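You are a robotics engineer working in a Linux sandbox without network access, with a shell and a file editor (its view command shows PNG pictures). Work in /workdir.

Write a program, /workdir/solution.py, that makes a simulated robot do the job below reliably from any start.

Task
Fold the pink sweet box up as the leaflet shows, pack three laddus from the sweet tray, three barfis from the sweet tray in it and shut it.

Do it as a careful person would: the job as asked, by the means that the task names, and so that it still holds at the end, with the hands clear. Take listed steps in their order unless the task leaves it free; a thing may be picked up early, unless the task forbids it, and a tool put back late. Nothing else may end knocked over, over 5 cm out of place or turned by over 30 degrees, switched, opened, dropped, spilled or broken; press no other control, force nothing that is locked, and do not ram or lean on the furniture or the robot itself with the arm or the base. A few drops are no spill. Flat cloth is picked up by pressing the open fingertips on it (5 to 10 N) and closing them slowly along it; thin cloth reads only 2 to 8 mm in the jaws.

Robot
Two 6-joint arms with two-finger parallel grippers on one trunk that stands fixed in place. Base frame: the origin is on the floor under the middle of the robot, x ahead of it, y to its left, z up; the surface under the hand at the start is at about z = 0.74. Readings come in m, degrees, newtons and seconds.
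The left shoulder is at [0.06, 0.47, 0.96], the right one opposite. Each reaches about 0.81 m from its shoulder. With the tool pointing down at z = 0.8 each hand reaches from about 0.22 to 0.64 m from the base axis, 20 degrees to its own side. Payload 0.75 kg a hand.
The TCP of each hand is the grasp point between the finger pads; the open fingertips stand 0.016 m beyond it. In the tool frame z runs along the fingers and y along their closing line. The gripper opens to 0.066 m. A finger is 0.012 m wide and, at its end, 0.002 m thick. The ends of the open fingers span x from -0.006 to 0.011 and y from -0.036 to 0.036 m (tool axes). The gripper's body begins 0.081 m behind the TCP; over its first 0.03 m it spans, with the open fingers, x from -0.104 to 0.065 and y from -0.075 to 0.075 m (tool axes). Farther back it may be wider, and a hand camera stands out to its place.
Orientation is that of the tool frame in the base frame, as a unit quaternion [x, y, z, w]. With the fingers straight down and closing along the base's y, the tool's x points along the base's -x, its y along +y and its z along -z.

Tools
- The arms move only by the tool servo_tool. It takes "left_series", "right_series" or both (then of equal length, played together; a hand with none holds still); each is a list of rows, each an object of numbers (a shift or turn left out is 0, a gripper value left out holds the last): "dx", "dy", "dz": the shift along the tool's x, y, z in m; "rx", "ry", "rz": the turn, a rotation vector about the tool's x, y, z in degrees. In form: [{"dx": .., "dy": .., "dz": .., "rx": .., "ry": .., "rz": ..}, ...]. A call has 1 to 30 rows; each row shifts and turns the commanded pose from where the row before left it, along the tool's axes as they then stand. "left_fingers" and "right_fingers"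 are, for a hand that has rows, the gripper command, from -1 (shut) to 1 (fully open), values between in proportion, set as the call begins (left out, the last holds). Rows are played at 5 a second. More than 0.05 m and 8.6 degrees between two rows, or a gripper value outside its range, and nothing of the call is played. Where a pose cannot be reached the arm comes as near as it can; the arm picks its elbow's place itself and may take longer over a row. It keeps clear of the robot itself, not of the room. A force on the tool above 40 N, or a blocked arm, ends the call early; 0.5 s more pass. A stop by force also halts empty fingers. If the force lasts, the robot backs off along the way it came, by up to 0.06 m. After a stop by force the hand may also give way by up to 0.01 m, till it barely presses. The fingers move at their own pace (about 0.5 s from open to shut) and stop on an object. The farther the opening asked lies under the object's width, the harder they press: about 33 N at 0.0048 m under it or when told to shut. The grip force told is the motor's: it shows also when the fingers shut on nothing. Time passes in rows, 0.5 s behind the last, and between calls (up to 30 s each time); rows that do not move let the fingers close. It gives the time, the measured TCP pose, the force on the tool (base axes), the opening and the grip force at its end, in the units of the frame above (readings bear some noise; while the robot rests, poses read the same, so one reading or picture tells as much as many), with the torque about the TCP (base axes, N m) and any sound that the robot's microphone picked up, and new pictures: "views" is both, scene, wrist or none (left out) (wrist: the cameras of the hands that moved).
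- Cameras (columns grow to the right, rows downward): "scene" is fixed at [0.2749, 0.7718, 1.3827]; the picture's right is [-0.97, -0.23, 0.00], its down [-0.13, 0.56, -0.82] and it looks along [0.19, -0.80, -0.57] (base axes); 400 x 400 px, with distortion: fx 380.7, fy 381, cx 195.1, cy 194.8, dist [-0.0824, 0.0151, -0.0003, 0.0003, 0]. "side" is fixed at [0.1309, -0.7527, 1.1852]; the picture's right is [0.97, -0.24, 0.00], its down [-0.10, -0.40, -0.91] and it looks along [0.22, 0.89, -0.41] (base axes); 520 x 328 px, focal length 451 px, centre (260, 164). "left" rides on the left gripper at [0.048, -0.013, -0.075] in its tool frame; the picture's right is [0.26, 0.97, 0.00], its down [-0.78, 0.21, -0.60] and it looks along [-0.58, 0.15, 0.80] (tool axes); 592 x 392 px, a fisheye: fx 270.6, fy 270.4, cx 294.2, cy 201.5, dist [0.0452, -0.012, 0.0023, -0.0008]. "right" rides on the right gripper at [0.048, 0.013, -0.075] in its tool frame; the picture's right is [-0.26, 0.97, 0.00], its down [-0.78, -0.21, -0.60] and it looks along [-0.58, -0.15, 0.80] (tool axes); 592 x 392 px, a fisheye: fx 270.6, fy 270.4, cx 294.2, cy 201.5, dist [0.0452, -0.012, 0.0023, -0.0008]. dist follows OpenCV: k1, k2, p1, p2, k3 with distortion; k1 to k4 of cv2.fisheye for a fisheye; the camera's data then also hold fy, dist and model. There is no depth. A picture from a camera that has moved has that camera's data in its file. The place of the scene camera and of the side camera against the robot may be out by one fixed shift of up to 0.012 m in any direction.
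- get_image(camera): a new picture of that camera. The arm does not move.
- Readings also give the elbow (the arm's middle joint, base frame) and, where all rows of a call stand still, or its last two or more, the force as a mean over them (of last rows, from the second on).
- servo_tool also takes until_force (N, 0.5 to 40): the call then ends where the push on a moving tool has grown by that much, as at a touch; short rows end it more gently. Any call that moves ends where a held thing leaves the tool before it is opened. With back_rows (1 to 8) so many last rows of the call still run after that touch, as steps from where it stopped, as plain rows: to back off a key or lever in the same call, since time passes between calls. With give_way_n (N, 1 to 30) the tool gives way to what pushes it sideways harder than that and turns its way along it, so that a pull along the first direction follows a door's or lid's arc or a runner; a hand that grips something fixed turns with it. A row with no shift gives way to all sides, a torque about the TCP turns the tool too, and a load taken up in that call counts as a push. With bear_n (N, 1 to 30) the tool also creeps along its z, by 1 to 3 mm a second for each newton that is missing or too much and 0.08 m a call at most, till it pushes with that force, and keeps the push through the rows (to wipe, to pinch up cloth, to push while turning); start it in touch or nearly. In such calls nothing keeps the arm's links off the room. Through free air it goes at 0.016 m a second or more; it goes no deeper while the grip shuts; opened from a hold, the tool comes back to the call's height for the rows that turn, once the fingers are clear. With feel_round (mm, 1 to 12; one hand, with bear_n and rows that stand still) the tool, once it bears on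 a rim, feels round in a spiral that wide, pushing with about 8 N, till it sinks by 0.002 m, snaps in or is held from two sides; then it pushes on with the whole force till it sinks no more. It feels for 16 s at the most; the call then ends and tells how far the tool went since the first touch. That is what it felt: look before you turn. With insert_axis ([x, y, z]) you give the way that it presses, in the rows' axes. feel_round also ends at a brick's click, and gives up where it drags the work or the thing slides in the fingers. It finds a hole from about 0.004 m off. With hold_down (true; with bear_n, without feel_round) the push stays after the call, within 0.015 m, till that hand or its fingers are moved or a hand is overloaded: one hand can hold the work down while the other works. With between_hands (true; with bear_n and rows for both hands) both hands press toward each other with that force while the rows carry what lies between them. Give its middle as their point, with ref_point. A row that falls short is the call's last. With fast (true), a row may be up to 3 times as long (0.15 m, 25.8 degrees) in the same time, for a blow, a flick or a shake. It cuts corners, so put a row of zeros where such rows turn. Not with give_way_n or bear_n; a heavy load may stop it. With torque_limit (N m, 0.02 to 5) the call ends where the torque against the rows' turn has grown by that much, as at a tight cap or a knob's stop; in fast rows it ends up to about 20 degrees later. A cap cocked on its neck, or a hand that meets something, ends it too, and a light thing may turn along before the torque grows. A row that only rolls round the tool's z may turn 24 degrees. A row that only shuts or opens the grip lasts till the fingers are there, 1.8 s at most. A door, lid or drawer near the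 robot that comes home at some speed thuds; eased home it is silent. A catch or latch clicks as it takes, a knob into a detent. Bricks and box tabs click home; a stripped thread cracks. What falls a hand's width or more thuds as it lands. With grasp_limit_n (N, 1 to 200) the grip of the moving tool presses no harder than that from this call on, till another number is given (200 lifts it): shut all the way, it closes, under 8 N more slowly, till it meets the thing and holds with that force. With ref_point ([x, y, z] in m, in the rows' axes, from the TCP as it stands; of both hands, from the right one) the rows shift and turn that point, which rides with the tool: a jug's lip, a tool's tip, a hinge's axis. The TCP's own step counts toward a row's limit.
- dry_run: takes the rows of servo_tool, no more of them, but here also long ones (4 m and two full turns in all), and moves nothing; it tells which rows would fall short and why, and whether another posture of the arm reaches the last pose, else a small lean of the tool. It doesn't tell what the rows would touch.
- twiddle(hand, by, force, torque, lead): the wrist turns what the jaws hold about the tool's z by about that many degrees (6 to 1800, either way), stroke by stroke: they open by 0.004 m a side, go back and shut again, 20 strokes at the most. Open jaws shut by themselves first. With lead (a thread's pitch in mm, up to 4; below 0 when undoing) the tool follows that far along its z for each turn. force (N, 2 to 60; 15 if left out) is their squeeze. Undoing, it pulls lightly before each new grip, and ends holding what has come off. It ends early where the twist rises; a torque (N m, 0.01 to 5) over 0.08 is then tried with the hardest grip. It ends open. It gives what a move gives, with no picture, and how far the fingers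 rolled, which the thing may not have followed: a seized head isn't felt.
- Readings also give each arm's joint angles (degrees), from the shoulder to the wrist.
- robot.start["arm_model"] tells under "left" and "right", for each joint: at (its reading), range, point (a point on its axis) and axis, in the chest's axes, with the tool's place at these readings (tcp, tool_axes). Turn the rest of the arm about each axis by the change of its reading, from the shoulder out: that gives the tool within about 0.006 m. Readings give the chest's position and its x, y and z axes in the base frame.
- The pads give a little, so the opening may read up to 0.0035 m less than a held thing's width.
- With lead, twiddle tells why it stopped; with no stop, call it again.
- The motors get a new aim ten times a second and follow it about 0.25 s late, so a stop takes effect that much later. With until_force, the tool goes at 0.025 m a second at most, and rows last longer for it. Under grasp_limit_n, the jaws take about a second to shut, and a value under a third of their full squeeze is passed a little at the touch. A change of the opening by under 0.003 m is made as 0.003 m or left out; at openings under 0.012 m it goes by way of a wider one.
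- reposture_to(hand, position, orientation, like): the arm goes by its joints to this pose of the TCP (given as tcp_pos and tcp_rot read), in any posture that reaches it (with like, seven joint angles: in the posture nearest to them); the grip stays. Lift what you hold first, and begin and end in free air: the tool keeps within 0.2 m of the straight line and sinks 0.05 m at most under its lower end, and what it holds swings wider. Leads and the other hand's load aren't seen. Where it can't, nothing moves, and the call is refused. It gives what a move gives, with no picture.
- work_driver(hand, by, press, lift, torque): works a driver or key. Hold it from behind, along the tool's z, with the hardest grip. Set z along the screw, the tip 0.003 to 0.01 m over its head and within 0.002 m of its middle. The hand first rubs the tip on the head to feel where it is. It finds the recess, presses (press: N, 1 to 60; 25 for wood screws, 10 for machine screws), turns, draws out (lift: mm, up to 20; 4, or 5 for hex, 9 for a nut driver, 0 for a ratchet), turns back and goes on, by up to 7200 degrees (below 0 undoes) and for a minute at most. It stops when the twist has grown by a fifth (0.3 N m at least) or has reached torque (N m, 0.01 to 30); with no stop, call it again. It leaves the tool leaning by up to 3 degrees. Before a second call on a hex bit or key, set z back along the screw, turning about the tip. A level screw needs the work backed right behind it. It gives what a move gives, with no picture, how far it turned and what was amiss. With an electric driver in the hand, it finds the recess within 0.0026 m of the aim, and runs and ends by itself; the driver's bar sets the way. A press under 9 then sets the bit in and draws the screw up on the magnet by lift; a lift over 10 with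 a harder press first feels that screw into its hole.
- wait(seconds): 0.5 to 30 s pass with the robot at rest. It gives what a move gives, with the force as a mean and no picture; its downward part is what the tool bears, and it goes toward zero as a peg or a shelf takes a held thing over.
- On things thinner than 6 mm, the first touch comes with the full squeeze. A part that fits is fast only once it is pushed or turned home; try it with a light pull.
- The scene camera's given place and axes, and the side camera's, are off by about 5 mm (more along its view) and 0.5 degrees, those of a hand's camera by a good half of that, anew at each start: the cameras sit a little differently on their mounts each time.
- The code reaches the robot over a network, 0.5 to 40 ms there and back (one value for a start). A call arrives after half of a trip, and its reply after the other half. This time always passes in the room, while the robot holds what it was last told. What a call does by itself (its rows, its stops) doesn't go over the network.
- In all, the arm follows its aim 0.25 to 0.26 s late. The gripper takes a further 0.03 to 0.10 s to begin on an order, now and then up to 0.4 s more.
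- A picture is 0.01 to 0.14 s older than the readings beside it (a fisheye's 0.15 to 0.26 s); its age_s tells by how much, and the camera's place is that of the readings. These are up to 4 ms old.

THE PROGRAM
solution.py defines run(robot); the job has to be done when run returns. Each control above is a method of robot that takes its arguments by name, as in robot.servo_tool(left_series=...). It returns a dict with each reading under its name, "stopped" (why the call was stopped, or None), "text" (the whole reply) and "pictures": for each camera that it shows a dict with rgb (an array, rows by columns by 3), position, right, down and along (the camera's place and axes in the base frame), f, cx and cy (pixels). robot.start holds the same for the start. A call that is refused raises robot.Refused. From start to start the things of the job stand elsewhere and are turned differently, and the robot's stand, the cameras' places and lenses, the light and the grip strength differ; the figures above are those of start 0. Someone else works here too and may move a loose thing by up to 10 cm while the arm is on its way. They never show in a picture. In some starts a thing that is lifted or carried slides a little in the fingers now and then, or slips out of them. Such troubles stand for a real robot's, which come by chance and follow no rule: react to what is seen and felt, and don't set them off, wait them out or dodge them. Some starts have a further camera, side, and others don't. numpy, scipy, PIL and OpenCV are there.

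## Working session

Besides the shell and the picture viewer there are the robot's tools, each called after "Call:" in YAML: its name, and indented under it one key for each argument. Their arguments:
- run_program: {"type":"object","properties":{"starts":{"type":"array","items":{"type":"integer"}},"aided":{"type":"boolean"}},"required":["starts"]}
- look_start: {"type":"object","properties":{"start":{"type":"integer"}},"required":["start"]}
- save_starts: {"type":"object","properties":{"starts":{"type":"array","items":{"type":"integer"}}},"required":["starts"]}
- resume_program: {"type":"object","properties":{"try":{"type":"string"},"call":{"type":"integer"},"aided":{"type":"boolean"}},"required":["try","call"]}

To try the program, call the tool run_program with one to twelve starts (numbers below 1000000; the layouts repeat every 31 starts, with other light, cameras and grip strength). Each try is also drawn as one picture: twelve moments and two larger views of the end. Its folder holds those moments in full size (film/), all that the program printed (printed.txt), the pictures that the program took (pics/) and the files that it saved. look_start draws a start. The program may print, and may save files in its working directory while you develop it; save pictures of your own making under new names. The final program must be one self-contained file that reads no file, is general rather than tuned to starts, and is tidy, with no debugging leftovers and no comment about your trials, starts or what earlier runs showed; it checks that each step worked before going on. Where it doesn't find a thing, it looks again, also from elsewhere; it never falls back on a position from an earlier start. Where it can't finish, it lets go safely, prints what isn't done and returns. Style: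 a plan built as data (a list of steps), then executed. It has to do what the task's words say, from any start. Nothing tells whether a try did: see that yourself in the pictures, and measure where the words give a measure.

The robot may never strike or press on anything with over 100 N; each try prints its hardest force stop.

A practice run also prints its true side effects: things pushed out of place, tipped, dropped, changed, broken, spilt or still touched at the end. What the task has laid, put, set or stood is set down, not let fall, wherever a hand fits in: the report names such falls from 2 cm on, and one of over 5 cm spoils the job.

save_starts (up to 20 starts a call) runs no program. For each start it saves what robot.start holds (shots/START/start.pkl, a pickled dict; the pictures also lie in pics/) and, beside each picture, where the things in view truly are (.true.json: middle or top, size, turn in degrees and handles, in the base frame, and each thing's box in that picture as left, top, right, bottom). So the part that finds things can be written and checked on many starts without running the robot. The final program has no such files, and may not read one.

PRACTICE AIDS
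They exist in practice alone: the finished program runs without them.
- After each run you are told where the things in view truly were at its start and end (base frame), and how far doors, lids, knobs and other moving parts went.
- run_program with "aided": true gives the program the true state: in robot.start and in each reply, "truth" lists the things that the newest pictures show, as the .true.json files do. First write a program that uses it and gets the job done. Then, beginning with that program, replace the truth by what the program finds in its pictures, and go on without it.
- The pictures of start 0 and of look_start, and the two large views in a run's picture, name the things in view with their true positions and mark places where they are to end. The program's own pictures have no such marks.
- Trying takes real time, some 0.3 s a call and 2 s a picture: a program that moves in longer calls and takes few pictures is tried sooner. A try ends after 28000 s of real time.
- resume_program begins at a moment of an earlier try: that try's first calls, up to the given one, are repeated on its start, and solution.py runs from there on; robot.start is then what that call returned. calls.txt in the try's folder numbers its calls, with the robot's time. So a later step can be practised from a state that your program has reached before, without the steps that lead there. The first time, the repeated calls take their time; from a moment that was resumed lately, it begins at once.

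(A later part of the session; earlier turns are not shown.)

View /workdir/v/m.png

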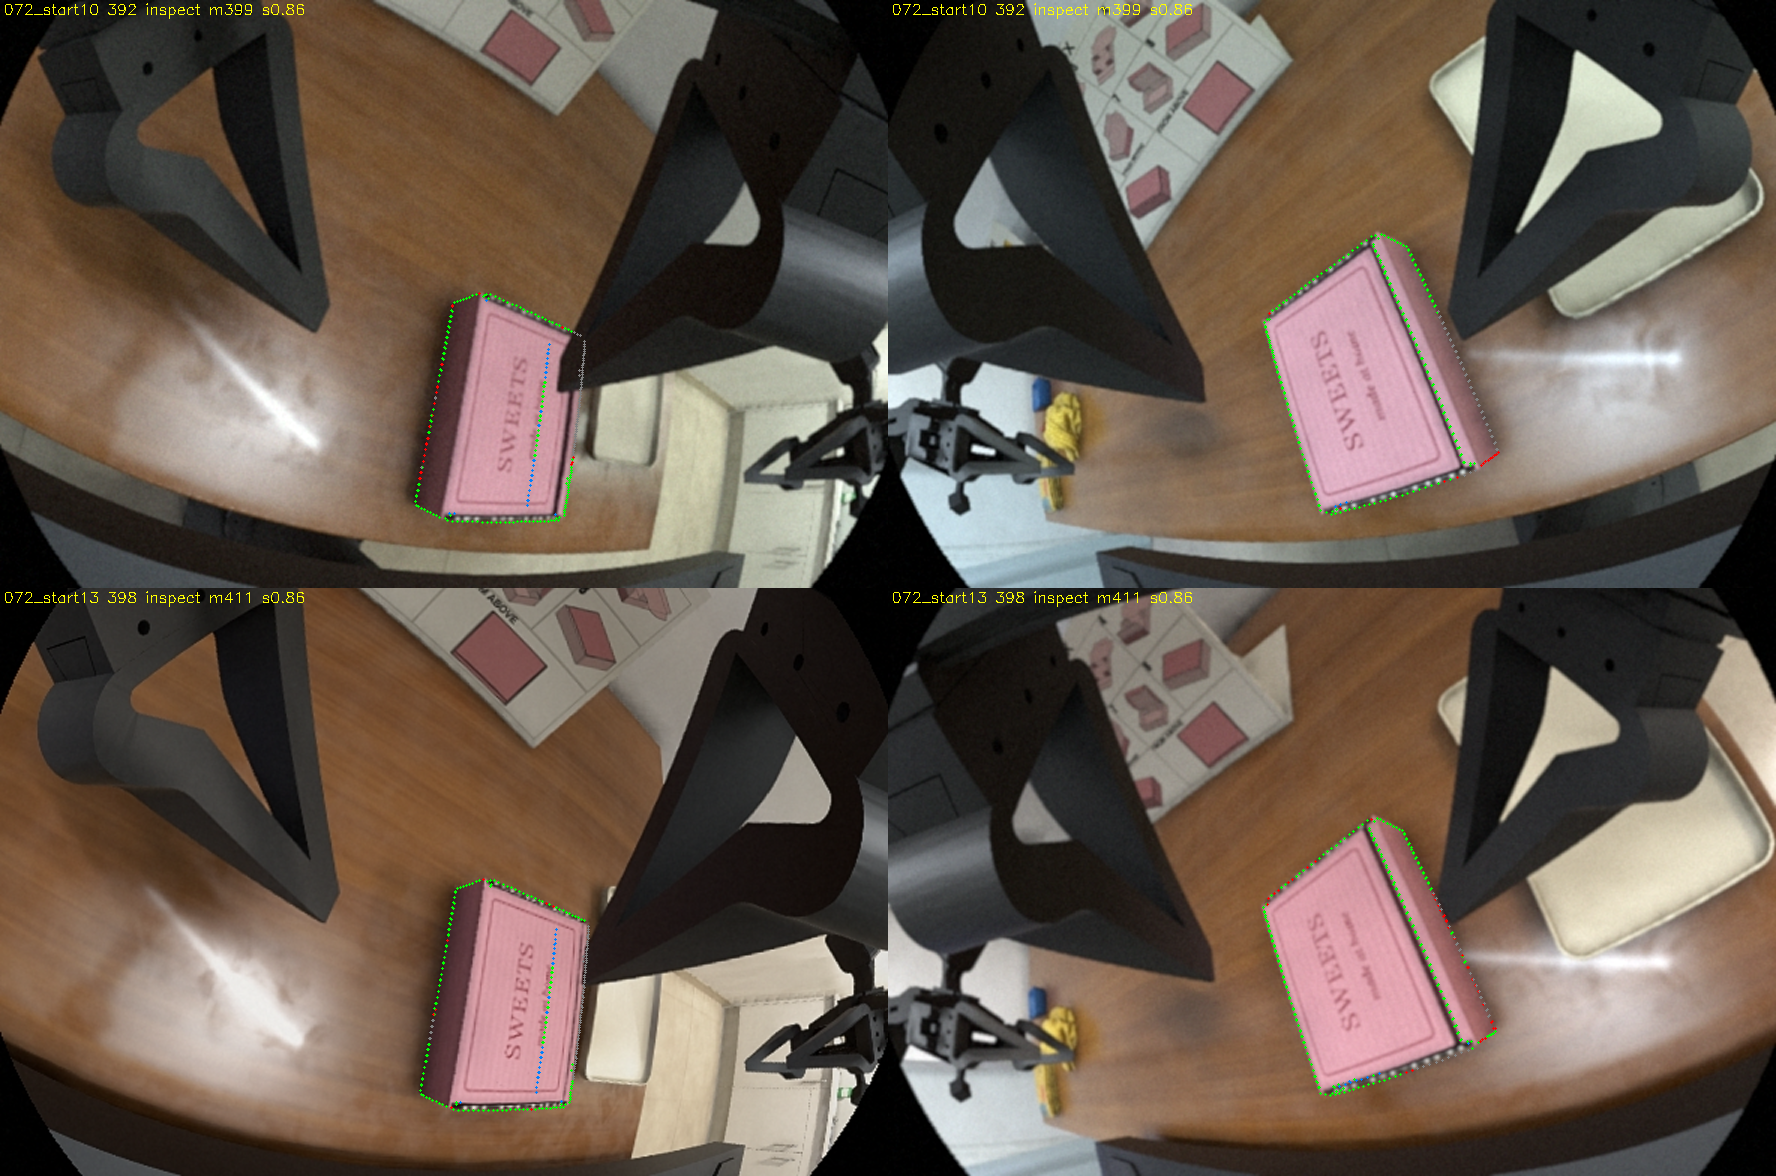

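```bash
cd /workdir; cat src/g_shifting.py; for s in 9 10 11 12 13 14; do echo "## $s"; ./rl 072_start$s | cut -c1-190; done
```

```text
# -------------------------------------------------------------------------- bringing the box about

WORK_RIGHT_EDGE = -0.085
WALL_GRIP_HEIGHT = 22
FRONT_WALL_MIDDLE = -65.6


def kept_clear(job, pose):
    """This pose of the box, shifted so that it keeps off the leaflet and the tray."""
    x, y, _ = BOX.points(pose, job.angles).T
    return shifted(pose, (min(LEAFLET_FOOT - x.max(), 0), max(WORK_RIGHT_EDGE - y.min(), 0), 0))


def blank_spot(place):
    """The spot nearest to this place where a fingertip stands well on the flat blank."""
    spots = grid((-0.125, 0.125), (-0.15, 0.27), (0, 0), step=0.005)[::2]
    spots = spots[np.any([panel.outside(spots) < -0.009 for panel in BOX.panels.values()], axis=0)]
    return spots[length(spots - place).argmin()] + UP * 0.0033


def pressing_pose(job, hand, place, motions):
    """A pose that presses on the blank near this place and can follow its motions; else None."""
    spot, halfway = blank_spot(place), job.box @ motions[len(motions) // 2]
    inward = unit(put(inverse(halfway), SHOULDER[hand.name])[:2] - spot[:2])
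    for lean, spin in product((12, 22, 3, 32), (0, 30, -30)):
        axes = leaning(np.degrees(np.arctan2(inward[1], inward[0])) + spin, *inward * lean)
        pose = at(axes, spot, low_corner(axes))
        if room(hand.name, [job.box @ motion @ pose for motion in (np.eye(4), *motions[::3], motions[-1])]) > 0:
            return pose
    return None


def two_presses(job, motions):
    """Poses in which both hands press on the blank, well apart; None if there are none."""
    halfway = job.box @ motions[len(motions) // 2]
    toward = unit((put(inverse(halfway), SHOULDER['right']) - BLANK_MIDDLE) * [1, 1, 0])
    for spread, turn in product((0.125, 0.105, 0.15), (0, 25, -25)):
        arm = rotation(UP * turn) @ toward * spread
        poses = {hand: pressing_pose(job, hand, BLANK_MIDDLE + arm * hand.sign, motions)
                 for hand in job.hands.values()}
        if all(pose is not None for pose in poses.values()) and all(
                arms_apart(*(job.box @ motion @ pose for pose in poses.values())) > 0.03
                for motion in (np.eye(4), motions[-1])):
            return poses
    return None


def plan_stroke(job, site):
    """Motions of the flat blank toward its site, and the poses of the hands that press on it."""
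    def motions_with(turn):
        goal = at(rotation(UP * (yaw_of(job.box) + turn)), put(site, BLANK_MIDDLE), BLANK_MIDDLE)
        return line(np.eye(4), job.local(kept_clear(job, goal)), 0.006, 1.5, BLANK_MIDDLE)

    turn = wrap(yaw_of(site) - yaw_of(job.box))
    for most in (48, 30, 15):
        motions = motions_with(turn / (abs(turn) // most + 1))
        poses = two_presses(job, motions)
        if poses is not None:
            return motions, poses
    motions = motions_with(0)
    pose = pressing_pose(job, job.left, BLANK_MIDDLE, motions)
    if pose is None:
        raise Trouble('the blank is out of reach')
    return motions, {job.left: pose}


def slide_blank(job, site):
    """Fingertips press on the flat blank and take it along."""
    press = 12
    motions, poses = plan_stroke(job, site)
    for hand, pose in poses.items():
        hand.point = low_corner(pose[:3, :3])
        hover(job, hand, shifted(pose, UP * 0.07), 0)
        hand.through([pose])
        hand.stay(3, push=-UP * press)
    moves = {}
    for hand in poses:
        path = [motion @ hand.goal() for motion in motions]
        ahead = np.diff([put(pose, hand.point) for pose in (hand.goal(), *path)], axis=0)
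        moves[hand] = Move(path, None, press * (0.35 * ahead / (length(ahead)[:, None] + 1e-4) - UP))
    job.play(moves)
    job.box = job.box @ motions[-1]
    job.play({hand: Move([hand.goal()] * 2, None, NO_PUSH) for hand in poses})
    job.play({hand: Move(hand.straight([shifted(hand.goal(), UP * 0.07)], 0.02)) for hand in poses})


def wall_pose(wall, spin, tilt=0):
    if wall == 'front':
        return at(leaning(spin, tilt, 0), mm(0, FRONT_WALL_MIDDLE, WALL_GRIP_HEIGHT), tip())
    return at(leaning(spin, 0, tilt), mm(92 * SIGN[wall.split()[0]], 0, WALL_GRIP_HEIGHT), tip())


def take_wall(job, hand, wall, pose):
    """Pinches a standing wall from above; a side that leans out is drawn upright."""
    hand.point = tip()
    outward = X * np.sign(pose[0, 3]) * 0.035 * cos(job.angles[wall]) * (wall != 'front')
    hover(job, hand, shifted(pose, outward + UP * 0.063), 0.038)
    hand.through([shifted(pose, outward), pose], free=wall == 'front')
    hand.grip(0.001, 0.014)


def reachable_part(arm, poses):
    """How many of these poses the arm can go through, one after the other."""
    return next((index for index in range(len(poses))
                 if room(arm, poses[max(index - 1, 0):index + 1]) < 0), len(poses))


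def shift_box(job, site):
    """Takes the box by a wall as far toward its site as one grip allows."""
    route = [kept_clear(job, pose) for pose in line(job.box, site, 0.008, 2.5)]
    route = [job.box, *line(job.box, route[0], 0.008, 2.5), *route[1:]]
    if job.angles['inner'] > 70:
        grips = product(job.hands.values(), ['front'], (0, 15, -15), (180, 0))
    else:
        walls = [wall for wall in ('right side', 'left side') if job.angles[wall] > 55]
        grips = product(job.hands.values(), walls, (0, 15, -15), (-90, 90))
    options = [(hand, wall, wall_pose(wall, spin, tilt)) for hand, wall, tilt, spin in grips]
    parts = [reachable_part(hand.name, [place @ pose for place in route]) for hand, _, pose in options]
    if max(parts, default=0) < min(len(route), 5):
        raise Trouble('the box is out of reach')
    hand, wall, pose = options[np.argmax(parts)]
    take_wall(job, hand, wall, pose)
    route, held = route[1:max(parts)], hand.goal()
    hand.move([job.local(place) @ held for place in route])
    job.box = route[-1]
    hand.let_go(0.03, 0.06)


def bring(job, site):
    for _ in range(8):
        if is_near(job.box, site, 0.012, 5):
            return
        if max(job.angles.values()) > 55:
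            shift_box(job, site)
        else:
            slide_blank(job, site)
        inspect(job)
    raise Trouble('the box does not get to its place')
## 9
fold up the front wall and roll it in @193
  sight_box (340,124,-24.6) moved -2.1,-3.8,-0.3 err 3.0,0.6,-0.6 m51 s0.89 m57 s0.93
L3 e0.8,1.3,0.2 F1,-3,20 o2.0/21 [337,122,741,-24] 
  sight_box (344,124,-24.3) moved 3.7,0.6,0.3 err 6.7,2.2,-0.3 m22 s0.62
>rff R4 e0.9,-0.1,0.3 F-0,0,1 o66.0/0  
>rff R4 e0.8,0.4,0.6 F-0,-1,2 o66.0/0  
>rff R26 e1.4,2.3,4.2 F-0,0,1 o66.0/0 [338,123,741,-24] 
>rff R2 e0.6,0.6,-0.1 F-1,3,-1 o66.0/0  
  follow_box err 5.7,1.2,-0.3 -> err 6.1,1.9,-0.2
R2 e0.5,1.8,1.9 F0,-5,1 o52.0/0  
R1 e1.3,2.1,3.1 F-0,-3,1 o42.0/0  
R3 e0.3,-1.8,-4.8 F-0,-4,-0 o42.0/0  
R2 e0.5,-2.5,-6.1 F-0,-4,1 o39.2/0  
R2 e0.2,-5.4,-8.9 F-0,-6,0 o34.0/0  
R2 e1.1,-6.6,-10.7 F1,-5,0 o28.0/0  
R1 e1.2,-6.7,-10.0 F-0,-6,0 o22.0/0  
R5 e1.1,-7.0,-10.8 F-0,-6,1 o0.0/17  
the right hand does not hold what it should >check_hold
 fit_box (343,128,-25.0) err 4.1,5.1,0.0 m468 s0.85 fr 17/? top -8/1.1 in -2/1.2 fr 17/? top -8/1.1 in -2/1.2 beL 78/78.4 beR 78/? 2.2s
it does not look right afterwards 
  sight_box (339,125,-26.1) moved -4.3,-2.8,-1.1 err -0.2,2.3,-1.1 m56 s0.93 m50 s0.85
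L3 e1.2,0.5,-0.6 F2,-1,20 o2.0/20 [336,122,741,-26] 
  sight_box (347,124,-28.5) moved 8.0,-1.1,-2.4 err 10.9,2.2,-2.5 m22 s0.71 m24 s1.00
>rff R4 e-0.1,0.2,0.1 F0,0,1 o65.6/0  
>rff R4 e-0.9,0.4,0.5 F1,-0,1 o65.6/0  
>rff R26 e-3.6,2.7,6.8 F-1,0,4 o65.6/0 [339,127,741,-24] in10 top52 fr82 feR89 feL89 
>rff R2 e-3.9,3.7,7.7 F-0,3,2 o66.0/0  top64 in12 feR94 
  follow_box err 7.9,-2.8,-4.5 -> err 10.3,0.2,-3.8
R3 e-5.6,1.9,4.7 F-1,-4,3 o52.0/0  in9 fr89 feR103 
R1 e-5.1,-0.5,2.0 F-0,-8,2 o42.8/2 [340,127,741,-24] fr91 
R3 e-5.0,-0.3,3.8 F-1,-11,9 o42.4/2 [340,127,741,-23] top68 in25 sR86 
R2 e-3.5,-1.8,-0.7 F0,-10,6 o34.0/8 [341,128,741,-23] top74 in51 fr89 feR92 sR87 
R2 e-3.0,-0.4,0.3 F-1,-2,3 o35.6/1  in57 top77 feR91 STOP
R2 e-2.7,0.1,-5.2 F0,-2,1 o29.2/1 [340,128,742,-23] in74 STOP
R1 e-3.0,-0.5,-4.0 F-1,-5,-2 o21.6/3 [340,128,742,-23] in86 STOP
R5 e-6.1,-2.4,-10.1 F-0,-4,0 o8.4/15 [337,125,741,-25] in110 top70 
fold_front R11 e6.7,0.9,-0.7 F-2,-3,4 o8.4/14 [387,47,742,-25] 
fold_front R1 e6.5,1.0,-0.8 F0,-3,5 o8.4/15 [388,47,742,-25] 
  follow_box err 2.0,3.0,-1.0 -> err 8.1,1.0,-0.8
  sight_box (391,49,-25.2) moved -5.2,0.8,0.6 err 2.9,1.8,-0.2 m135 s0.78
lock_front L4 e-0.9,-0.7,0.4 F0,-0,2 o0.0/16  
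lock_front R3 e6.5,1.0,-0.8 F1,-3,7 o8.4/14  
lock_front L8 e-0.9,-0.9,6.5 F-4,3,30 o0.0/16  
lock_front R3 e0.9,1.9,-2.0 F-0,-1,1 o50.0/0  in90 top89 sL89 sR89 {'heard': 'click, click'}
lock_front>wait  top94 in86 
lock_front>rise L2 e2.3,-2.2,6.7 F-1,1,-1 o0.0/16 [388,47,742,-25] 
lock_front>rise L3 e-1.0,0.7,-1.7 F-0,0,-2 o0.0/16  
 fit_box (392,50,-25.3) err 4.0,2.9,-0.3 m516 s0.85 fr 79/89.4 top 79/93.7 in 91/85.4 fr 79/89.4 top 79/93.7 in 91/85.4 beL 68/69.4 beR 76
## 10
fold up the front wall and roll it in @186
  sight_box (343,124,-24.3) moved -1.2,0.4,-0.0 err 5.0,0.9,-0.3 m70 s0.91
L3 e-0.1,0.8,0.4 F-0,-0,23 o2.0/32 [337,123,741,-24] 
  sight_box (347,122,-24.9) moved 4.0,-1.8,-0.5 err 10.0,-0.9,-0.9 m22 s0.71
>rff R4 e0.4,1.5,-0.6 F0,0,0 o66.0/0  
>rff R4 e0.1,1.9,0.4 F-1,0,1 o66.0/0  
>rff R26 e0.5,1.5,2.3 F1,-4,3 o65.6/0 [339,126,741,-23] top40 in12 fr91 feR97 feL90 
>rff R2 e0.4,2.8,2.4 F-0,-0,2 o66.0/0 [340,126,741,-23] top57 feR98 
  follow_box err 7.0,-3.9,-1.9 -> err 8.9,-1.7,-0.8
R3 e-1.2,2.7,3.9 F-1,-7,3 o51.7/0  top62 in10 sR83 
R1 e-0.1,0.5,0.9 F-1,-10,4 o42.5/2 [341,127,741,-22] 
R3 e0.3,1.2,2.9 F-0,-9,9 o42.2/2 [341,128,741,-22] top67 in26 sR85 
R2 e0.5,0.8,1.1 F-1,-9,8 o37.7/6  in48 feR94 
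R2 e0.9,0.2,-2.8 F-1,4,2 o34.0/1 [342,129,742,-21] in70 fr89 feR92 sR87 STOP
R2 e0.3,-1.2,-5.0 F-1,1,2 o28.6/1 [341,128,742,-23] in78 fr88 top74 feR89 STOP
R1 e0.2,-0.6,-5.9 F-1,-1,1 o21.8/1 [341,127,742,-23] in86 top76 STOP
R5 e-2.8,-1.7,-10.8 F-1,-1,-2 o8.2/33 [339,125,742,-24] fr90 in110 top70 
fold_front R11 e7.6,1.5,0.8 F-2,-1,5 o8.2/33 [388,50,742,-26] 
fold_front R1 e7.5,0.8,0.5 F1,-4,5 o8.2/33  
  follow_box err 2.0,0.0,0.0 -> err 9.4,-2.3,-0.1
  sight_box (393,50,-26.0) moved -4.8,2.2,0.1 err 4.7,-0.1,0.0 m128 s0.79
lock_front L4 e-0.3,-0.5,-0.1 F1,-0,1  
lock_front R3 e7.2,1.2,0.5 F0,-1,7 o8.5/12  
lock_front L8 e0.0,-0.8,7.4 F-5,3,32 [388,50,742,-26,t1] 
lock_front R3 e1.1,0.8,-3.3 F-1,-4,2 o50.7/0 [388,50,742,-26] in89 top90 sR89 {'heard': 'click, click'}
lock_front>wait  top95 
lock_front>rise L2 e2.1,-1.9,5.8 F-0,1,0 [388,49,742,-25] in84 
lock_front>rise L3 e0.1,-1.0,-1.1 F1,0,-2  
 fit_box (395,50,-25.9) err 6.7,1.1,-0.9 m501 s0.85 fr 87/89.4 top 79/94.7 in 96/84.4 fr 87/89.4 top 79/94.7 in 96/84.4 beL 67/66.1 beR 76
## 11
fold up the front wall and roll it in @225
  sight_box (341,125,-24.1) moved -0.5,-1.9,0.0 err 4.0,4.0,-0.1 m52 s0.85
L3 e-0.2,-0.4,-1.2 F-2,1,23 o2.2/22 [336,120,741,-25] 
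  sight_box (344,122,-26.2) moved 3.2,-2.7,-2.1 err 8.2,2.3,-1.2 m21 s0.71 m25 s0.79
>rff R4 e0.9,0.9,1.9 F1,1,2 o66.1/0  
>rff R4 e-0.7,0.3,0.6 F0,-1,1 o66.1/0  
>rff R26 e-0.3,3.2,3.6 F-0,1,2 o66.1/0  
>rff R2 e0.5,1.9,1.1 F1,2,-1 o66.1/0  
  follow_box err 8.2,2.3,-1.2 -> err 8.5,2.6,-1.0
R2 e-0.9,2.3,2.1 F-0,-4,0 o52.0/0  
R1 e-0.9,2.3,1.4 F-0,-4,1 o41.9/0  
R3 e-0.2,-0.3,-5.7 F-0,-5,2 o41.9/0  
R2 e-0.6,-0.8,-6.1 F1,-4,0 o39.1/0  
R2 e-0.1,-3.6,-9.2 F0,-5,0 o34.0/0  
R2 e0.2,-5.3,-10.8 F0,-3,1 o28.1/0  
R1 e0.0,-4.0,-9.4 F1,-6,1 o22.0/0  feL84 
R5 e-0.5,-4.7,-10.8 F-0,-2,1 o0.0/17  
the right hand does not hold what it should >check_hold
 fit_box (340,125,-24.6) err 3.3,5.9,-0.6 m481 s0.87 fr 15/? top -8/0.6 in -2/0.0 fr 15/? top -8/0.6 in -2/0.0 beL 76/76.0 beR 78/? 2.3s
it does not look right afterwards 
  sight_box (336,124,-25.8) moved -3.9,-0.6,-1.2 err -0.5,5.3,-1.8 m49 s0.77
L3 e2.1,-0.9,-0.9 F-0,-0,20 o2.2/22 [334,118,741,-26] 
  sight_box (343,121,-26.9) moved 6.7,-3.4,-1.1 err 9.2,2.9,-0.9 m21 s0.67 m25 s0.71
>rff R4 e-0.3,0.7,1.4 F-0,1,1 o66.1/0  
>rff R4 e0.5,-1.0,-0.8 F-0,-2,0 o66.1/0  
>rff R26 e-0.9,1.5,2.0 F0,-4,3 o65.0/0 [337,121,741,-24] top42 in12 fr91 feR97 feL90 
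>rff R2 e-1.1,2.0,2.2 F-0,-0,3 o65.5/0  top60 
  follow_box err 6.2,-0.1,-2.9 -> err 8.3,1.9,-2.1
R3 e-2.9,3.0,3.9 F-1,-6,4 o51.3/0  top64 in10 sR84 
R1 e-2.6,0.1,1.6 F-1,-11,5 o43.9/4 [338,122,741,-24] 
R3 e-2.2,0.6,3.7 F-0,-12,10 o43.0/1 [338,122,741,-23] top67 in27 sR86 
R2 e-2.1,0.7,2.0 F0,-11,9 o39.4/3  in48 feR94 
R2 e-1.6,-0.2,-1.6 F0,-0,3 o34.9/2 [338,123,741,-23] in68 top69 feR93 sR87 STOP
R2 e0.5,-1.1,-4.4 F-0,-3,4 o28.6/1 [339,124,741,-23] in81 fr88 top75 feR89 
R1 e0.7,0.1,-3.7 F-1,-0,3 o23.2/1 [339,123,741,-23] in86 top77 
R5 e-3.0,-1.5,-8.0 F-2,2,2 o8.3/22 [335,120,741,-25] in110 fr90 top70 
fold_front R11 e7.6,0.3,0.7 F-2,-3,5 o8.5/22 [389,45,742,-25] 
fold_front R1 e7.7,0.2,0.6 F-0,-5,4 o8.5/22  
  follow_box err 1.0,5.0,-1.0 -> err 8.1,1.8,-1.1
  sight_box (393,50,-25.2) moved -3.8,2.7,0.8 err 4.3,4.5,-0.2 m100 s0.67
lock_front L4 e1.8,-2.2,2.2 F1,-0,2 o0.0/17  
lock_front R3 e7.5,0.3,0.5 F2,-0,7 o8.6/12  
lock_front L8 e0.4,-1.2,3.9 F-0,-0,28 o0.0/16  
lock_front R3 e3.3,0.3,-2.1 F-1,-2,2 o49.9/0  in106 top73 
lock_front L4 e0.5,-0.2,2.6 F4,-2,23 o0.0/17  in95 top84 sL89 sR89 {'heard': 'click, click'}
lock_front>wait  top90 in89 
lock_front>rise L2 e0.5,-1.1,2.5 F-1,-0,-0 o0.0/18  
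lock_front>rise L3 e-2.2,0.3,-0.4 F-0,0,-2 o0.0/17  
 fit_box (393,51,-25.7) err 4.4,6.1,-0.7 m507 s0.91 fr 88/89.3 top 79/90.1 in 96/89.0 fr 88/89.3 top 79/90.1 in 96/89.0 beL 66/65.8 beR 76
## 12
fold up the front wall and roll it in @203
  sight_box (350,132,-26.0) moved 0.6,0.3,0.2 err -4.2,2.1,1.0 m143 s0.96
bring>shift_box L3 e3.3,2.2,-0.0 F3,-1,-1 o1.9/30 [345,121,742,-21] fr12 
 fit_box (340,123,-21.0) err -4.6,2.2,0.0 m474 s0.84 0.1s
  sight_box (340,122,-21.2) moved -0.6,-1.0,-0.3 err -5.1,1.2,-0.2 m60 s1.00
L3 e0.4,-0.1,-1.4 F-1,1,21 o1.9/30 [346,120,741,-22] 
  sight_box (343,119,-23.4) moved 3.2,-3.5,-2.1 err -2.9,-1.3,-1.4 m21 s0.77 m25 s0.86
>rff R4 e1.4,0.8,0.3 F0,0,1 o65.5/0  
>rff R4 e0.4,0.6,0.7 F-1,-2,2 o65.5/0  
>rff R26 e-1.2,3.1,6.3 F1,-0,1 o65.5/0  
>rff R2 e-2.9,1.0,2.2 F-0,2,0 o65.5/0  
  follow_box err -2.9,-1.3,-1.4 -> err -2.6,-1.0,-1.3
R2 e-1.5,1.9,3.5 F0,-3,0 o52.5/0  
R1 e-2.4,2.4,3.7 F-1,-4,1 o41.6/0  
R3 e-2.6,-0.6,-2.2 F-1,-5,1 o41.6/0  
R2 e-1.8,-1.2,-4.1 F0,-5,0 o38.6/0  
R2 e-1.6,-2.7,-6.6 F-0,-4,0 o34.7/0  
R2 e-1.5,-5.3,-8.2 F-0,-5,0 o28.6/0  
R1 e-1.1,-5.1,-8.6 F0,-6,1 o22.7/0  
R5 e-0.4,-5.0,-8.3 F-1,-6,0  
the right hand does not hold what it should >check_hold
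 fit_box (343,120,-21.6) err -5.3,1.6,0.4 m472 s0.86 fr 17/? top -8/0.2 in -2/0.0 fr 17/? top -8/0.2 in -2/0.0 beL 77/77.8 beR 73/? 2.3s
it does not look right afterwards 
  sight_box (340,119,-22.7) moved -3.1,-1.0,-1.0 err -8.5,0.6,-0.7 m45 s0.89
L3 e1.4,-1.2,-1.5 F1,-3,18 o1.9/30 [346,116,741,-23] 
  sight_box (340,119,-22.7) moved 0.0,0.0,0.0 err -6.5,2.6,0.3 m17 s0.62 m17 s0.80
>rff R4 e1.0,0.0,0.4 F-0,1,1 o65.7/0  
>rff R4 e0.3,-0.9,-1.1 F-0,-2,1 o65.7/0  
>rff R26 e2.0,1.2,4.1 F1,-3,2 o65.3/0 [348,119,741,-22] top39 in12 fr91 feR98 feL107 
>rff R2 e1.8,1.8,4.4 F1,-0,2 o65.7/0  top55 feR100 
  follow_box err -8.5,-0.4,-0.7 -> err -7.7,1.6,-0.3
R2 e1.0,2.2,4.8 F0,-7,3 o51.4/0  top62 in11 feR99 feL92 sR83 
R1 e1.2,-0.5,2.0 F0,-10,3 o43.7/4 [348,120,741,-22] feL100 
R3 e1.3,0.6,5.9 F1,-13,11 o43.0/2 [348,121,741,-21] in26 feL105 
R2 e1.6,1.3,8.9 F-1,-15,16 o40.1/4  top58 in45 feL102 
R2 e1.1,0.1,0.9 F-0,-2,2 o34.0/1 [349,122,741,-21] in70 top64 fr89 feR92 feL90 sR87 STOP
R2 e1.0,0.4,1.1 F-0,-3,2 o28.8/1  in76 top71 feR90 STOP
R1 e0.9,-0.8,-1.3 F-1,-3,3 o22.3/1  in86 top75 
R5 e-3.0,-1.0,-5.6 F0,7,5 o8.2/30 [346,119,741,-23] in110 top70 sR88 
fold_front R11 e6.8,-1.7,2.4 F-3,-4,3 o8.2/30 [400,46,744,-25,t2] 
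fold_front R1 e6.7,-1.5,2.2 F-0,-4,4 o8.2/30 [400,46,744,-26,t2] 
  follow_box err -10.0,4.0,0.0 -> err -4.5,0.2,0.3
  sight_box (395,47,-25.6) moved -0.9,0.5,0.1 err -5.4,0.6,0.4 m134 s0.68
lock_front L4 e0.0,-1.3,2.3 F1,-1,2  
lock_front R3 e3.0,-1.8,-0.1 F-1,-6,2 o8.6/11 [398,47,741,-26] 
lock_front L8 e-0.6,-1.2,4.5 F-2,1,27 [398,47,742,-26] 
lock_front R3 e1.1,-1.4,-2.2 F1,2,0 o50.4/0  in106 top72 
lock_front L4 e-0.7,0.1,2.7 F2,-2,25  in93 top86 sL89 {'heard': 'click, click'}
lock_front>wait  top91 in88 
lock_front>rise L2 e2.1,-1.3,3.6 F1,-1,-2 [398,46,742,-26] 
lock_front>rise L3 e-1.4,0.2,-2.7 F0,-0,-3  
 fit_box (394,49,-26.2) err -3.8,2.6,-0.2 m550 s0.85 fr 79/89.4 top 78/91.6 in 94/87.5 fr 79/89.4 top 78/91.6 in 94/87.5 beL 78/77.8 beR 7
## 13
fold up the front wall and roll it in @197
  sight_box (344,126,-24.4) moved 0.5,1.2,-0.1 err 1.1,3.8,-0.4 m52 s0.87
L3 e0.7,-0.3,-0.6 F-0,0,20 o1.9/33 [344,122,741,-25] 
  sight_box (346,121,-24.1) moved 2.1,-5.2,0.2 err 2.2,-1.4,0.9 m25 s0.69 m25 s0.48
>rff R4 e0.8,1.0,0.8 F0,0,2 o65.6/0  
>rff R4 e0.6,-0.6,-0.2 F-0,-1,1 o65.6/0  
>rff R26 e4.2,4.6,8.2 F1,-0,4 o65.6/1 [347,125,741,-23] top45 in10 fr88 feR92 feL90 
>rff R2 e3.6,5.1,8.0 F1,3,4 o65.9/1  top55 in13 fr90 feR98 
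  follow_box err -0.8,-4.4,-1.1 -> err 1.8,-1.5,-0.1
R3 e0.2,3.3,5.6 F-0,-6,3 o51.8/0 [347,126,741,-23] top64 in10 
R1 e0.9,1.3,3.2 F1,-13,6 o42.9/3 [348,127,741,-23] sR84 
R3 e1.4,1.8,5.0 F0,-9,8 o42.2/1 [348,127,741,-22] top67 in28 sR86 
R2 e1.4,1.5,4.7 F-0,-8,9 o38.7/2  in46 feR94 
R2 e1.5,0.8,3.6 F-0,-6,7 o32.6/3 [348,128,741,-22] in66 
R2 e1.3,-1.6,-3.4 F-1,-1,3 o28.8/0 [349,128,741,-22] in90 fr88 feR89 sR87 
R1 e0.8,-0.7,-3.3 F0,-3,3 o23.0/1 [348,127,741,-22] in96 
R5 e-3.6,-1.3,-8.2 F-1,-1,0 o8.3/33 [345,124,742,-25] fr90 in110 top70 
fold_front R11 e7.1,-0.7,0.9 F-3,-3,4 o8.3/33 [391,49,744,-25,t1] 
fold_front R1 e6.9,-0.6,1.0 F-1,-4,3 o8.0/34  
  follow_box err -1.0,1.0,-1.0 -> err 5.1,-2.2,-0.9
  sight_box (391,52,-25.7) moved -5.1,4.8,0.2 err 0.0,1.6,0.3 m104 s0.48 m104 s0.63
lock_front L4 e0.1,0.2,1.8 F1,-1,1 [391,50,743,-26,t1] 
lock_front R3 e4.3,0.6,0.8 F-0,-2,2 o8.6/11 [390,51,743,-26,t1] 
lock_front L8 e0.1,0.8,4.5 F-1,3,25 [390,50,742,-26] 
lock_front R3 e0.9,-0.2,-1.9 F-1,-1,1 o50.6/0  in107 top72 
lock_front L4 e0.1,2.0,2.4 F1,-1,26  in93 top86 sL89 sR89 {'heard': 'click, click'}
lock_front>wait  top92 in87 
lock_front>rise L2 e0.9,-0.2,2.9 F-0,-1,-1 [390,49,742,-26] 
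lock_front>rise L3 e-0.8,-0.0,-1.6 F-1,-0,-2  
 fit_box (390,52,-26.1) err -0.3,2.8,-0.1 m514 s0.84 fr 87/89.4 top 58/92.6 in 95/86.5 fr 87/89.4 top 58/92.6 in 95/86.5 beL 63/63.6 beR 7
## 14
fold up the front wall and roll it in @177
  sight_box (342,131,-23.9) moved 0.3,-0.7,-0.3 err 8.0,-1.1,-0.9 m57 s0.86
L3 e-0.5,-0.0,-0.4 F-0,-0,23 o2.2/21 [334,132,741,-23] 
  sight_box (342,128,-25.3) moved -0.4,-2.9,-1.4 err 7.6,-4.1,-2.3 m22 s0.57 m23 s0.69
>rff R4 e0.8,-0.6,-0.0 F-0,1,1 o66.1/0  
>rff R4 e0.4,-2.0,-1.3 F-0,-2,-0 o66.1/0  
>rff R26 e-0.2,3.4,4.6 F-0,0,1 o66.1/0  
>rff R2 e-0.1,0.6,-2.0 F-0,4,-1 o66.1/0  
  follow_box err 7.6,-4.1,-2.3 -> err 8.0,-3.9,-2.2
R2 e-1.3,2.4,1.8 F0,-4,1 o52.1/0  
R1 e-0.6,2.1,1.1 F0,-3,1 o42.0/0  
R3 e0.7,-1.0,-5.6 F1,-4,1 o42.0/0 [334,132,741,-24] 
R2 e0.8,-1.9,-7.5 F-0,-4,1 o38.9/0  
R2 e0.4,-4.1,-9.1 F1,-4,0 o33.9/0  
R2 e0.2,-5.4,-10.8 F-0,-5,-0 o28.0/0  
R1 e0.1,-3.9,-9.2 F-1,-5,1 o21.8/0  feL85 
R5 e0.5,-5.4,-13.3 F-0,3,1 o0.0/16  
the right hand does not hold what it should >check_hold
 fit_box (341,130,-24.1) err 7.4,-0.8,-1.1 m497 s0.86 fr 15/? top -7/1.0 in -0/0.0 fr 15/? top -7/1.0 in -0/0.0 beL 77/77.9 beR 78/? 2.3s
it does not look right afterwards 
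  sight_box (340,130,-24.9) moved -1.5,-0.0,-0.8 err 5.9,-0.8,-1.9 m55 s0.91
L3 e0.9,0.4,-0.3 F2,-1,22 o2.2/21 [333,131,741,-24] 
  sight_box (342,128,-26.1) moved 2.0,-2.4,-1.2 err 8.9,-3.2,-2.1 m20 s0.60 m23 s0.69
>rff R4 e1.0,0.0,0.1 F0,0,1 o66.1/0  
>rff R4 e0.5,-2.3,-0.2 F-0,-2,1 o66.1/0  
>rff R26 e1.1,3.1,6.6 F1,-1,3 o66.1/0 [336,135,741,-22] top52 in9 fr84 feR93 feL89 
>rff R2 e0.2,4.2,9.1 F-1,4,4 o66.1/0  top60 in11 fr87 feR99 
  follow_box err 5.9,-7.2,-4.1 -> err 8.2,-3.7,-3.0
R3 e-1.3,1.5,4.2 F-1,-5,3 o51.8/0  top64 fr91 feR103 
R1 e-0.7,-0.7,1.8 F-1,-12,5 o42.8/2 [337,136,741,-22] 
R3 e-0.4,-0.3,1.2 F-1,-8,6 o42.3/1  top80 in18 feR99 feL98 sR88 
R2 e0.1,-0.4,0.3 F-1,-7,8 o39.2/1 [337,137,741,-22] top97 feR95 feL94 sR91 
R2 e-0.4,-0.4,-1.3 F-0,-3,3 o35.0/1  in35 feR92 feL92 STOP
R2 e0.0,-1.8,-4.3 F-0,-4,4 o30.0/1 [337,137,741,-21] in52 top99 feL90 
R1 e0.0,0.5,-1.5 F-1,-2,6 o24.6/5 [337,136,741,-22] in57 
R5 e-4.6,1.1,-4.7 F-0,7,9 o22.1/20 [333,132,741,-25] in62 fr89 top96 
R4 e1.8,1.2,1.1 F1,1,-4 o21.8/20 [334,133,742,-24] beL77 
R3 e-3.9,0.6,-4.5 F-0,10,8 o21.6/19 [333,132,741,-25] in65 top95 
the right hand does not hold what it should >check_hold
 fit_box (345,141,-25.6) err 7.1,-0.4,-0.6 m535 s0.90 fr 49/? top 53/56.0 in 50/45.7 fr 49/? top 53/56.0 in 50/45.7 beL 75/75.5 beR 79/77.
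it does not look right afterwards 
  sight_box (346,141,-25.1) moved 1.1,0.6,0.5 err 8.2,0.2,-0.1 m155 s0.93
bring>shift_box L3 e0.7,1.3,0.5 F-3,2,-1 o2.0/21 [329,122,743,-20,t1] 
 fit_box (335,122,-20.7) err 6.1,-0.4,-0.7 m551 s0.89 0.1s
  sight_box (335,121,-21.3) moved -0.3,-0.8,-0.6 err 5.8,-1.2,-1.3 m55 s0.95
L3 e1.2,0.2,-0.4 F3,-2,18 o2.0/21 [328,121,741,-21] 
  sight_box (335,120,-21.5) moved 0.1,-0.4,-0.3 err 6.9,-0.5,-0.5 m140 s0.98
>rcf R6 e0.5,-1.4,-0.7 F1,-2,1 o65.8/0  
>rcf R5 e1.4,-1.1,-0.3 F-0,-5,0 o66.1/1 [329,123,743,-20,t1] top50 in43 fr90 feR102 
>rcf R1 e2.5,-0.3,-0.3 F0,-5,1 o52.9/2 [332,126,743,-18,t1] feR96 feL90 
  follow_box err 2.9,-5.5,-3.5 -> err 5.0,-2.9,-2.7
R4 e1.5,0.6,3.7 F-1,-4,2 o52.4/0 [332,126,741,-18] fr81 feR88 
R1 e1.6,-1.8,-0.8 F0,-8,-1 o43.1/2 [333,127,742,-18] fr89 feR94 
R3 e2.9,-1.3,-1.0 F-1,-8,4 o40.0/3 [333,127,741,-17] top56 in53 sR85 
R2 e3.4,-1.8,-1.9 F-0,-1,-0 o40.3/1  in60 top66 fr86 feR89 sR86 STOP
R2 e2.8,-1.7,-5.3 F-1,-4,2 o34.4/1  in69 fr87 top76 feR89 sR88 
R2 e2.4,-2.1,-5.9 F-0,-3,4 o28.8/1 [334,128,741,-17] in78 top78 
R1 e2.5,-1.5,-6.4 F0,-3,2 o21.3/1 [333,128,741,-18] in84 fr88 top82 
R5 e-1.5,-1.8,-9.6 F-1,6,5 o8.4/21 [330,125,741,-20] fr90 in110 top70 
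fold_front R12 e9.6,-2.5,-1.7 F-4,-3,6 o8.4/21 [393,49,741,-25] 
fold_front R1 e9.0,-2.2,-1.7 F2,-1,5 o8.4/21 [393,50,741,-25] 
  follow_box err -3.0,0.0,-1.0 -> err 5.3,-5.5,-1.4
  sight_box (399,47,-25.7) moved 0.5,2.0,0.7 err 5.8,-3.5,-0.7 m107 s0.75
lock_front L4 e0.5,0.8,1.8 F0,0,1 o0.0/16  top71 
lock_front R3 e9.0,-1.1,-1.6 F1,-1,6 o8.7/11  in109 
lock_front L8 e0.6,2.6,4.2 F-0,0,23 o0.0/16 [393,50,742,-25] in98 top83 {'heard': 'click, click'}
lock_front R3 e5.2,-1.0,-3.6 F0,-2,2 o50.1/0  in88 top91 
lock_front>wait  
lock_front>rise L2 e2.8,0.5,5.1 F-0,-1,-1 o0.0/16  
lock_front>rise L3 e0.4,0.6,-0.6 F-0,-0,-2 o0.0/16  
 fit_box (401,47,-26.0) err 7.6,-2.5,-1.0 m533 s0.87 fr 77/89.4 top 85/93.9 in 93/85.2 fr 77/89.4 top 85/93.9 in 93/85.2 beL 68/68.0 beR 7
```

```bash
cd /workdir; ./st 072_start11 18 20 170 | head -70; cat runs/072_start11/printed.txt | tail -5; ./tb 072 120 | grep -v start13 | head -50
```

```text
=== 18 pack barfi number 1 @411
412 998s pack>take_sweet>tray_views R14 e-0.8,0.7,2.7 F1,0,0 o65.9/0  
    find laddu (371,82,0.0)4.5,5.2 (327,78,0.0)5.5,5.0 (273,75,0.0)3.3,4.3
    find barfi (311,-162,8.0)4.6,4.5,1 (386,-159,4.0)5.2,6.1,1 (461,-158,-4.0)6.2,5.2,-2
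413 1002s pack>take_sweet>swing R15 e0.4,0.8,-0.8 F2,2,-1 o56.9/0  
    fit barfi (311,-162,6.0) 5.3,4.5,-1 0.90
414 1004s pack>take_sweet R6 e1.0,-1.5,0.5 F-1,-3,7 o57.2/0  
415 1005s pack>take_sweet>grip R6 e0.7,-1.0,0.4 F-1,-3,8 o55.1/2  
!! TROUBLE the right hand does not hold what it should pack>take_sweet>grip>check_hold
416 1007s stand_back L2 e-1.3,-0.7,0.3 F1,1,1 o65.5/0  
417 1008s stand_back R2 e-0.3,0.7,0.2 F-0,-1,7 o36.7/2  
418 1009s stand_back>let_go R2 e0.9,0.8,0.5 F1,-1,5 o49.9/0  
419 1010s stand_back>let_go R3 e-0.8,-0.4,-0.7 F2,2,-2 o49.7/0  
420 1014s inspect>watch L16 e-0.2,0.4,1.9 F3,0,-1 o65.5/0 R16 e-1.5,1.7,-1.5 F0,-1,-2 o65.7/0  
   fit_box (325,48,4.9) err 3.6,4.4,-0.1 m384 s0.89 0.1s
421 1018s count_packed>hover L16 e0.1,1.5,-0.7 F-2,0,-1 o65.5/0 R16 e1.4,-0.9,0.9 F-2,-4,-0 o65.7/0  
    sight_box (325,48,4.8) moved 0.9,-0.3,-0.1 err 4.4,4.2,-0.2 m134 s0.88
    find laddu (371,81,0.0)4.5,3.7 (274,77,0.0)4.4,5.5 (326,78,0.0)5.1,5.0
    find barfi (306,-157,88.0)2.3,8.2,-9 (384,-158,2.0)4.0,5.4,0
!! TROUBLE it does not look right afterwards 
422 1019s stand_back L2 e0.2,-0.0,-0.0 F-1,0,0 o65.5/0  
423 1020s stand_back R2 e-0.1,-0.3,-0.1 F-2,-2,-1 o65.7/0  
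424 1021s stand_back>let_go R2 e0.1,-0.2,0.2 F-2,-2,-1 o65.7/0  
425 1022s stand_back>let_go R3 e-0.5,0.5,-3.3 F1,0,-1 o65.7/0  
426 1026s pack>take_sweet>tray_views R14 e1.0,1.1,0.8 F3,3,-0 o65.7/0  
    find laddu (374,81,0.0)7.1,4.5 (325,77,0.0)4.0,3.9 (273,76,0.0)2.9,5.4
    find barfi (308,-160,13.0)4.2,5.5,6 (385,-158,91.0)4.7,5.2,-1 (460,-157,-10.0)5.5,4.0,-8
427 1029s pack>take_sweet>swing R14 e-0.6,-0.5,-0.7 F2,2,-2 o56.7/0  
    fit barfi (309,-160,7.0) 5.4,5.5,0 0.89
428 1031s pack>take_sweet R6 e0.3,-1.2,0.6 F-2,-2,7 o56.3/0  
429 1032s pack>take_sweet>grip R6 e1.9,0.2,0.5 F-1,-1,6 o42.1/2  
430 1036s pack R16 e0.6,0.2,-0.1 F-2,-4,1 o0.0/11  
!! TROUBLE the right hand does not hold what it should pack>check_hold
431 1037s stand_back L2 e0.1,-0.0,-0.4 F-2,-0,-0 o65.5/0  
432 1038s stand_back R2 e0.1,0.2,0.0 F-1,-3,0 o0.0/11  
433 1039s stand_back>let_go R2 e0.1,0.3,0.1 F-2,-3,1 o0.0/11  
434 1040s stand_back>let_go R3 e-1.9,1.0,-2.6 F2,2,-1 o0.0/11  
435 1044s inspect>watch L16 e-0.1,-2.3,1.2 F3,-1,0 o65.5/0 R16 e-3.0,1.5,-0.4 F1,2,0 o66.1/0  
   fit_box (325,48,4.8) err 3.5,4.4,-0.2 m381 s0.91 0.1s
436 1048s count_packed>hover L15 e-1.7,-1.5,-1.2 F-1,-0,-0 o65.5/0 R15 e-0.4,-0.8,-1.2 F-2,-2,1 o66.1/0  
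    sight_box (326,49,4.9) moved 1.0,0.6,0.1 err 4.5,5.0,-0.1 m130 s0.97
    find laddu (372,80,0.0)4.8,3.0 (274,75,0.0)4.0,4.0 (327,79,0.0)5.5,5.8
    find barfi (308,-156,0.0)3.8,7.9,-7 (383,-157,6.0)3.8,5.2,4
!! TROUBLE it does not look right afterwards 
437 1049s stand_back L2 e0.2,0.2,-0.5 F0,0,1 o65.5/0  
438 1050s stand_back R2 e0.0,-0.5,-1.2 F-0,1,1 o66.1/0  
439 1051s stand_back>let_go R2 e-0.1,-0.6,-1.5 F0,1,1 o66.1/0  
440 1052s stand_back>let_go R4 e-0.2,1.2,-2.3 F-0,1,-2 o66.1/0  
441 1055s pack>take_sweet>tray_views R14 e1.1,0.3,-1.6 F0,1,-2 o66.1/0  
    find laddu (373,79,0.0)5.6,1.9 (330,77,0.0)8.5,3.5 (272,75,0.0)1.8,4.3
    find barfi (385,-158,4.0)5.7,4.2,2 (459,-157,-2.0)5.0,3.5,0 (310,-158,7.0)5.8,6.0,0
442 1059s pack>take_sweet>swing R15 e-0.4,0.9,1.3 F2,2,-1 o57.6/0  
    fit barfi (310,-158,6.0) 5.8,5.6,-1 0.90
443 1061s pack>take_sweet R6 e-0.2,-1.4,0.6 F-1,-1,4 o57.4/0  
444 1063s pack>take_sweet>grip R6 e-0.6,1.0,0.4 F-2,-2,6 o35.3/5  
445 1066s pack R16 e1.1,-0.6,-1.1 F-2,-3,1 o34.7/4  
    sight_box (327,46,4.7) moved 1.1,-2.8,-0.2 err 5.6,2.2,-0.3 m51 s0.96
446 1068s pack>set_down R7 e0.6,1.4,2.0 F-0,-0,1 o34.7/3  
447 1070s pack>set_down R3 e1.6,2.6,2.1 F1,1,2 o44.6/0 [320,44,741,5] 
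448 1071s pack>set_down>rise R4 e0.2,1.4,-2.5 F0,1,-1 o44.8/0 [320,43,741,5] 
449 1072s count_packed>hover R5 e0.1,0.9,-1.0 F0,-1,-2 o65.9/0  
    sight_box (324,47,4.4) moved -2.2,0.7,-0.4 err 4.4,4.0,-0.6 m134 s0.94
    find laddu (325,77,0.0)5.3,4.3 (273,76,0.0)3.9,5.8 (369,79,0.0)3.1,3.8
    find barfi (387,-156,8.0)3.7,4.7,6 (279,31,2.0)4.6,5.0,-3
=== 19 pack barfi number 2 @449
450 1076s pack>take_sweet>tray_views R15 e-0.9,0.8,1.7 F2,1,-1 o65.9/0  
    find laddu (372,80,0.0)6.2,5.3 (326,81,0.0)6.1,8.0 (273,73,0.0)3.6,3.4
    find barfi (388,-155,2.0)5.2,5.6,0 (463,-154,-6.0)5.1,6.5,-3 (278,32,0.0)4.3,6.0,-5
451 1080s pack>take_sweet>swing R15 e1.8,1.9,6.8 F1,-1,1 o55.8/0  
    fit barfi (388,-155,2.0) 5.2,5.6,0 0.91
The box is folded, packed and shut.
## 072_start10 END 439 1066s cpu 48 {
21: !! TROUBLE it does not look right afterwards 
21: !! TROUBLE stopped in row 7 (left hand): the force on the tool passed its limit at 50 N (the readings are from after
21: !! TROUBLE it does not look right afterwards 
21: !! TROUBLE a pose is out of reach bring>shift_box>take_wall>hover>harmless_stop
21: REFUSED reposture_to stand_back>start_afresh>renew it found no way there; nothing moved
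21: !! TROUBLE a pose is out of reach stand_back>let_go>harmless_stop
21: !! TROUBLE it does not look right afterwards 
## 072_start11 END 523 1228s cpu 51 {
12: !! TROUBLE the right hand does not hold what it should fold_front>roll_front>check_hold
12: !! TROUBLE it does not look right afterwards 
18: !! TROUBLE the right hand does not hold what it should pack>take_sweet>grip>check_hold
18: !! TROUBLE it does not look right afterwards 
18: !! TROUBLE the right hand does not hold what it should pack>check_hold
18: !! TROUBLE it does not look right afterwards 
19: !! TROUBLE the right hand does not hold what it should pack>take_sweet>grip>check_hold
19: !! TROUBLE it does not look right afterwards 
19: !! TROUBLE the right hand does not hold what it should pack>check_hold
19: !! TROUBLE it does not look right afterwards 
## 072_start12 END 455 1089s cpu 47 {
12: !! TROUBLE the right hand does not hold what it should fold_front>roll_front>check_hold
12: !! TROUBLE it does not look right afterwards 
21: !! TROUBLE it does not look right afterwards 
21: !! TROUBLE stopped in row 7 (left hand): the force on the tool passed its limit at 46 N (the readings are from after
21: !! TROUBLE it does not look right afterwards 
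21: !! TROUBLE the box is not to be seen bring>inspect
21: !! TROUBLE the box is not to be seen inspect
22: !! TROUBLE the box is not to be seen put_tray_back>inspect
22: !! TROUBLE the box is not to be seen inspect
22: !! TROUBLE the box is not to be seen put_tray_back>inspect
22: !! TROUBLE the box is not to be seen inspect
22: !! TROUBLE the box is not to be seen put_tray_back>inspect
22: !! TROUBLE the box is not to be seen inspect
## 072_start14 END 456 1088s cpu 51 {
12: !! TROUBLE the right hand does not hold what it should fold_front>roll_front>check_hold
12: !! TROUBLE it does not look right afterwards 
12: !! TROUBLE the right hand does not hold what it should fold_front>roll_front>check_hold
12: !! TROUBLE it does not look right afterwards 
## 072_start9 END 442 1064s cpu 49 {
4: !! TROUBLE the right side slips off the fingertip fold_side
4: !! TROUBLE it does not look right afterwards 
12: !! TROUBLE the right hand does not hold what it should fold_front>roll_front>check_hold
12: !! TROUBLE it does not look right afterwards 
```

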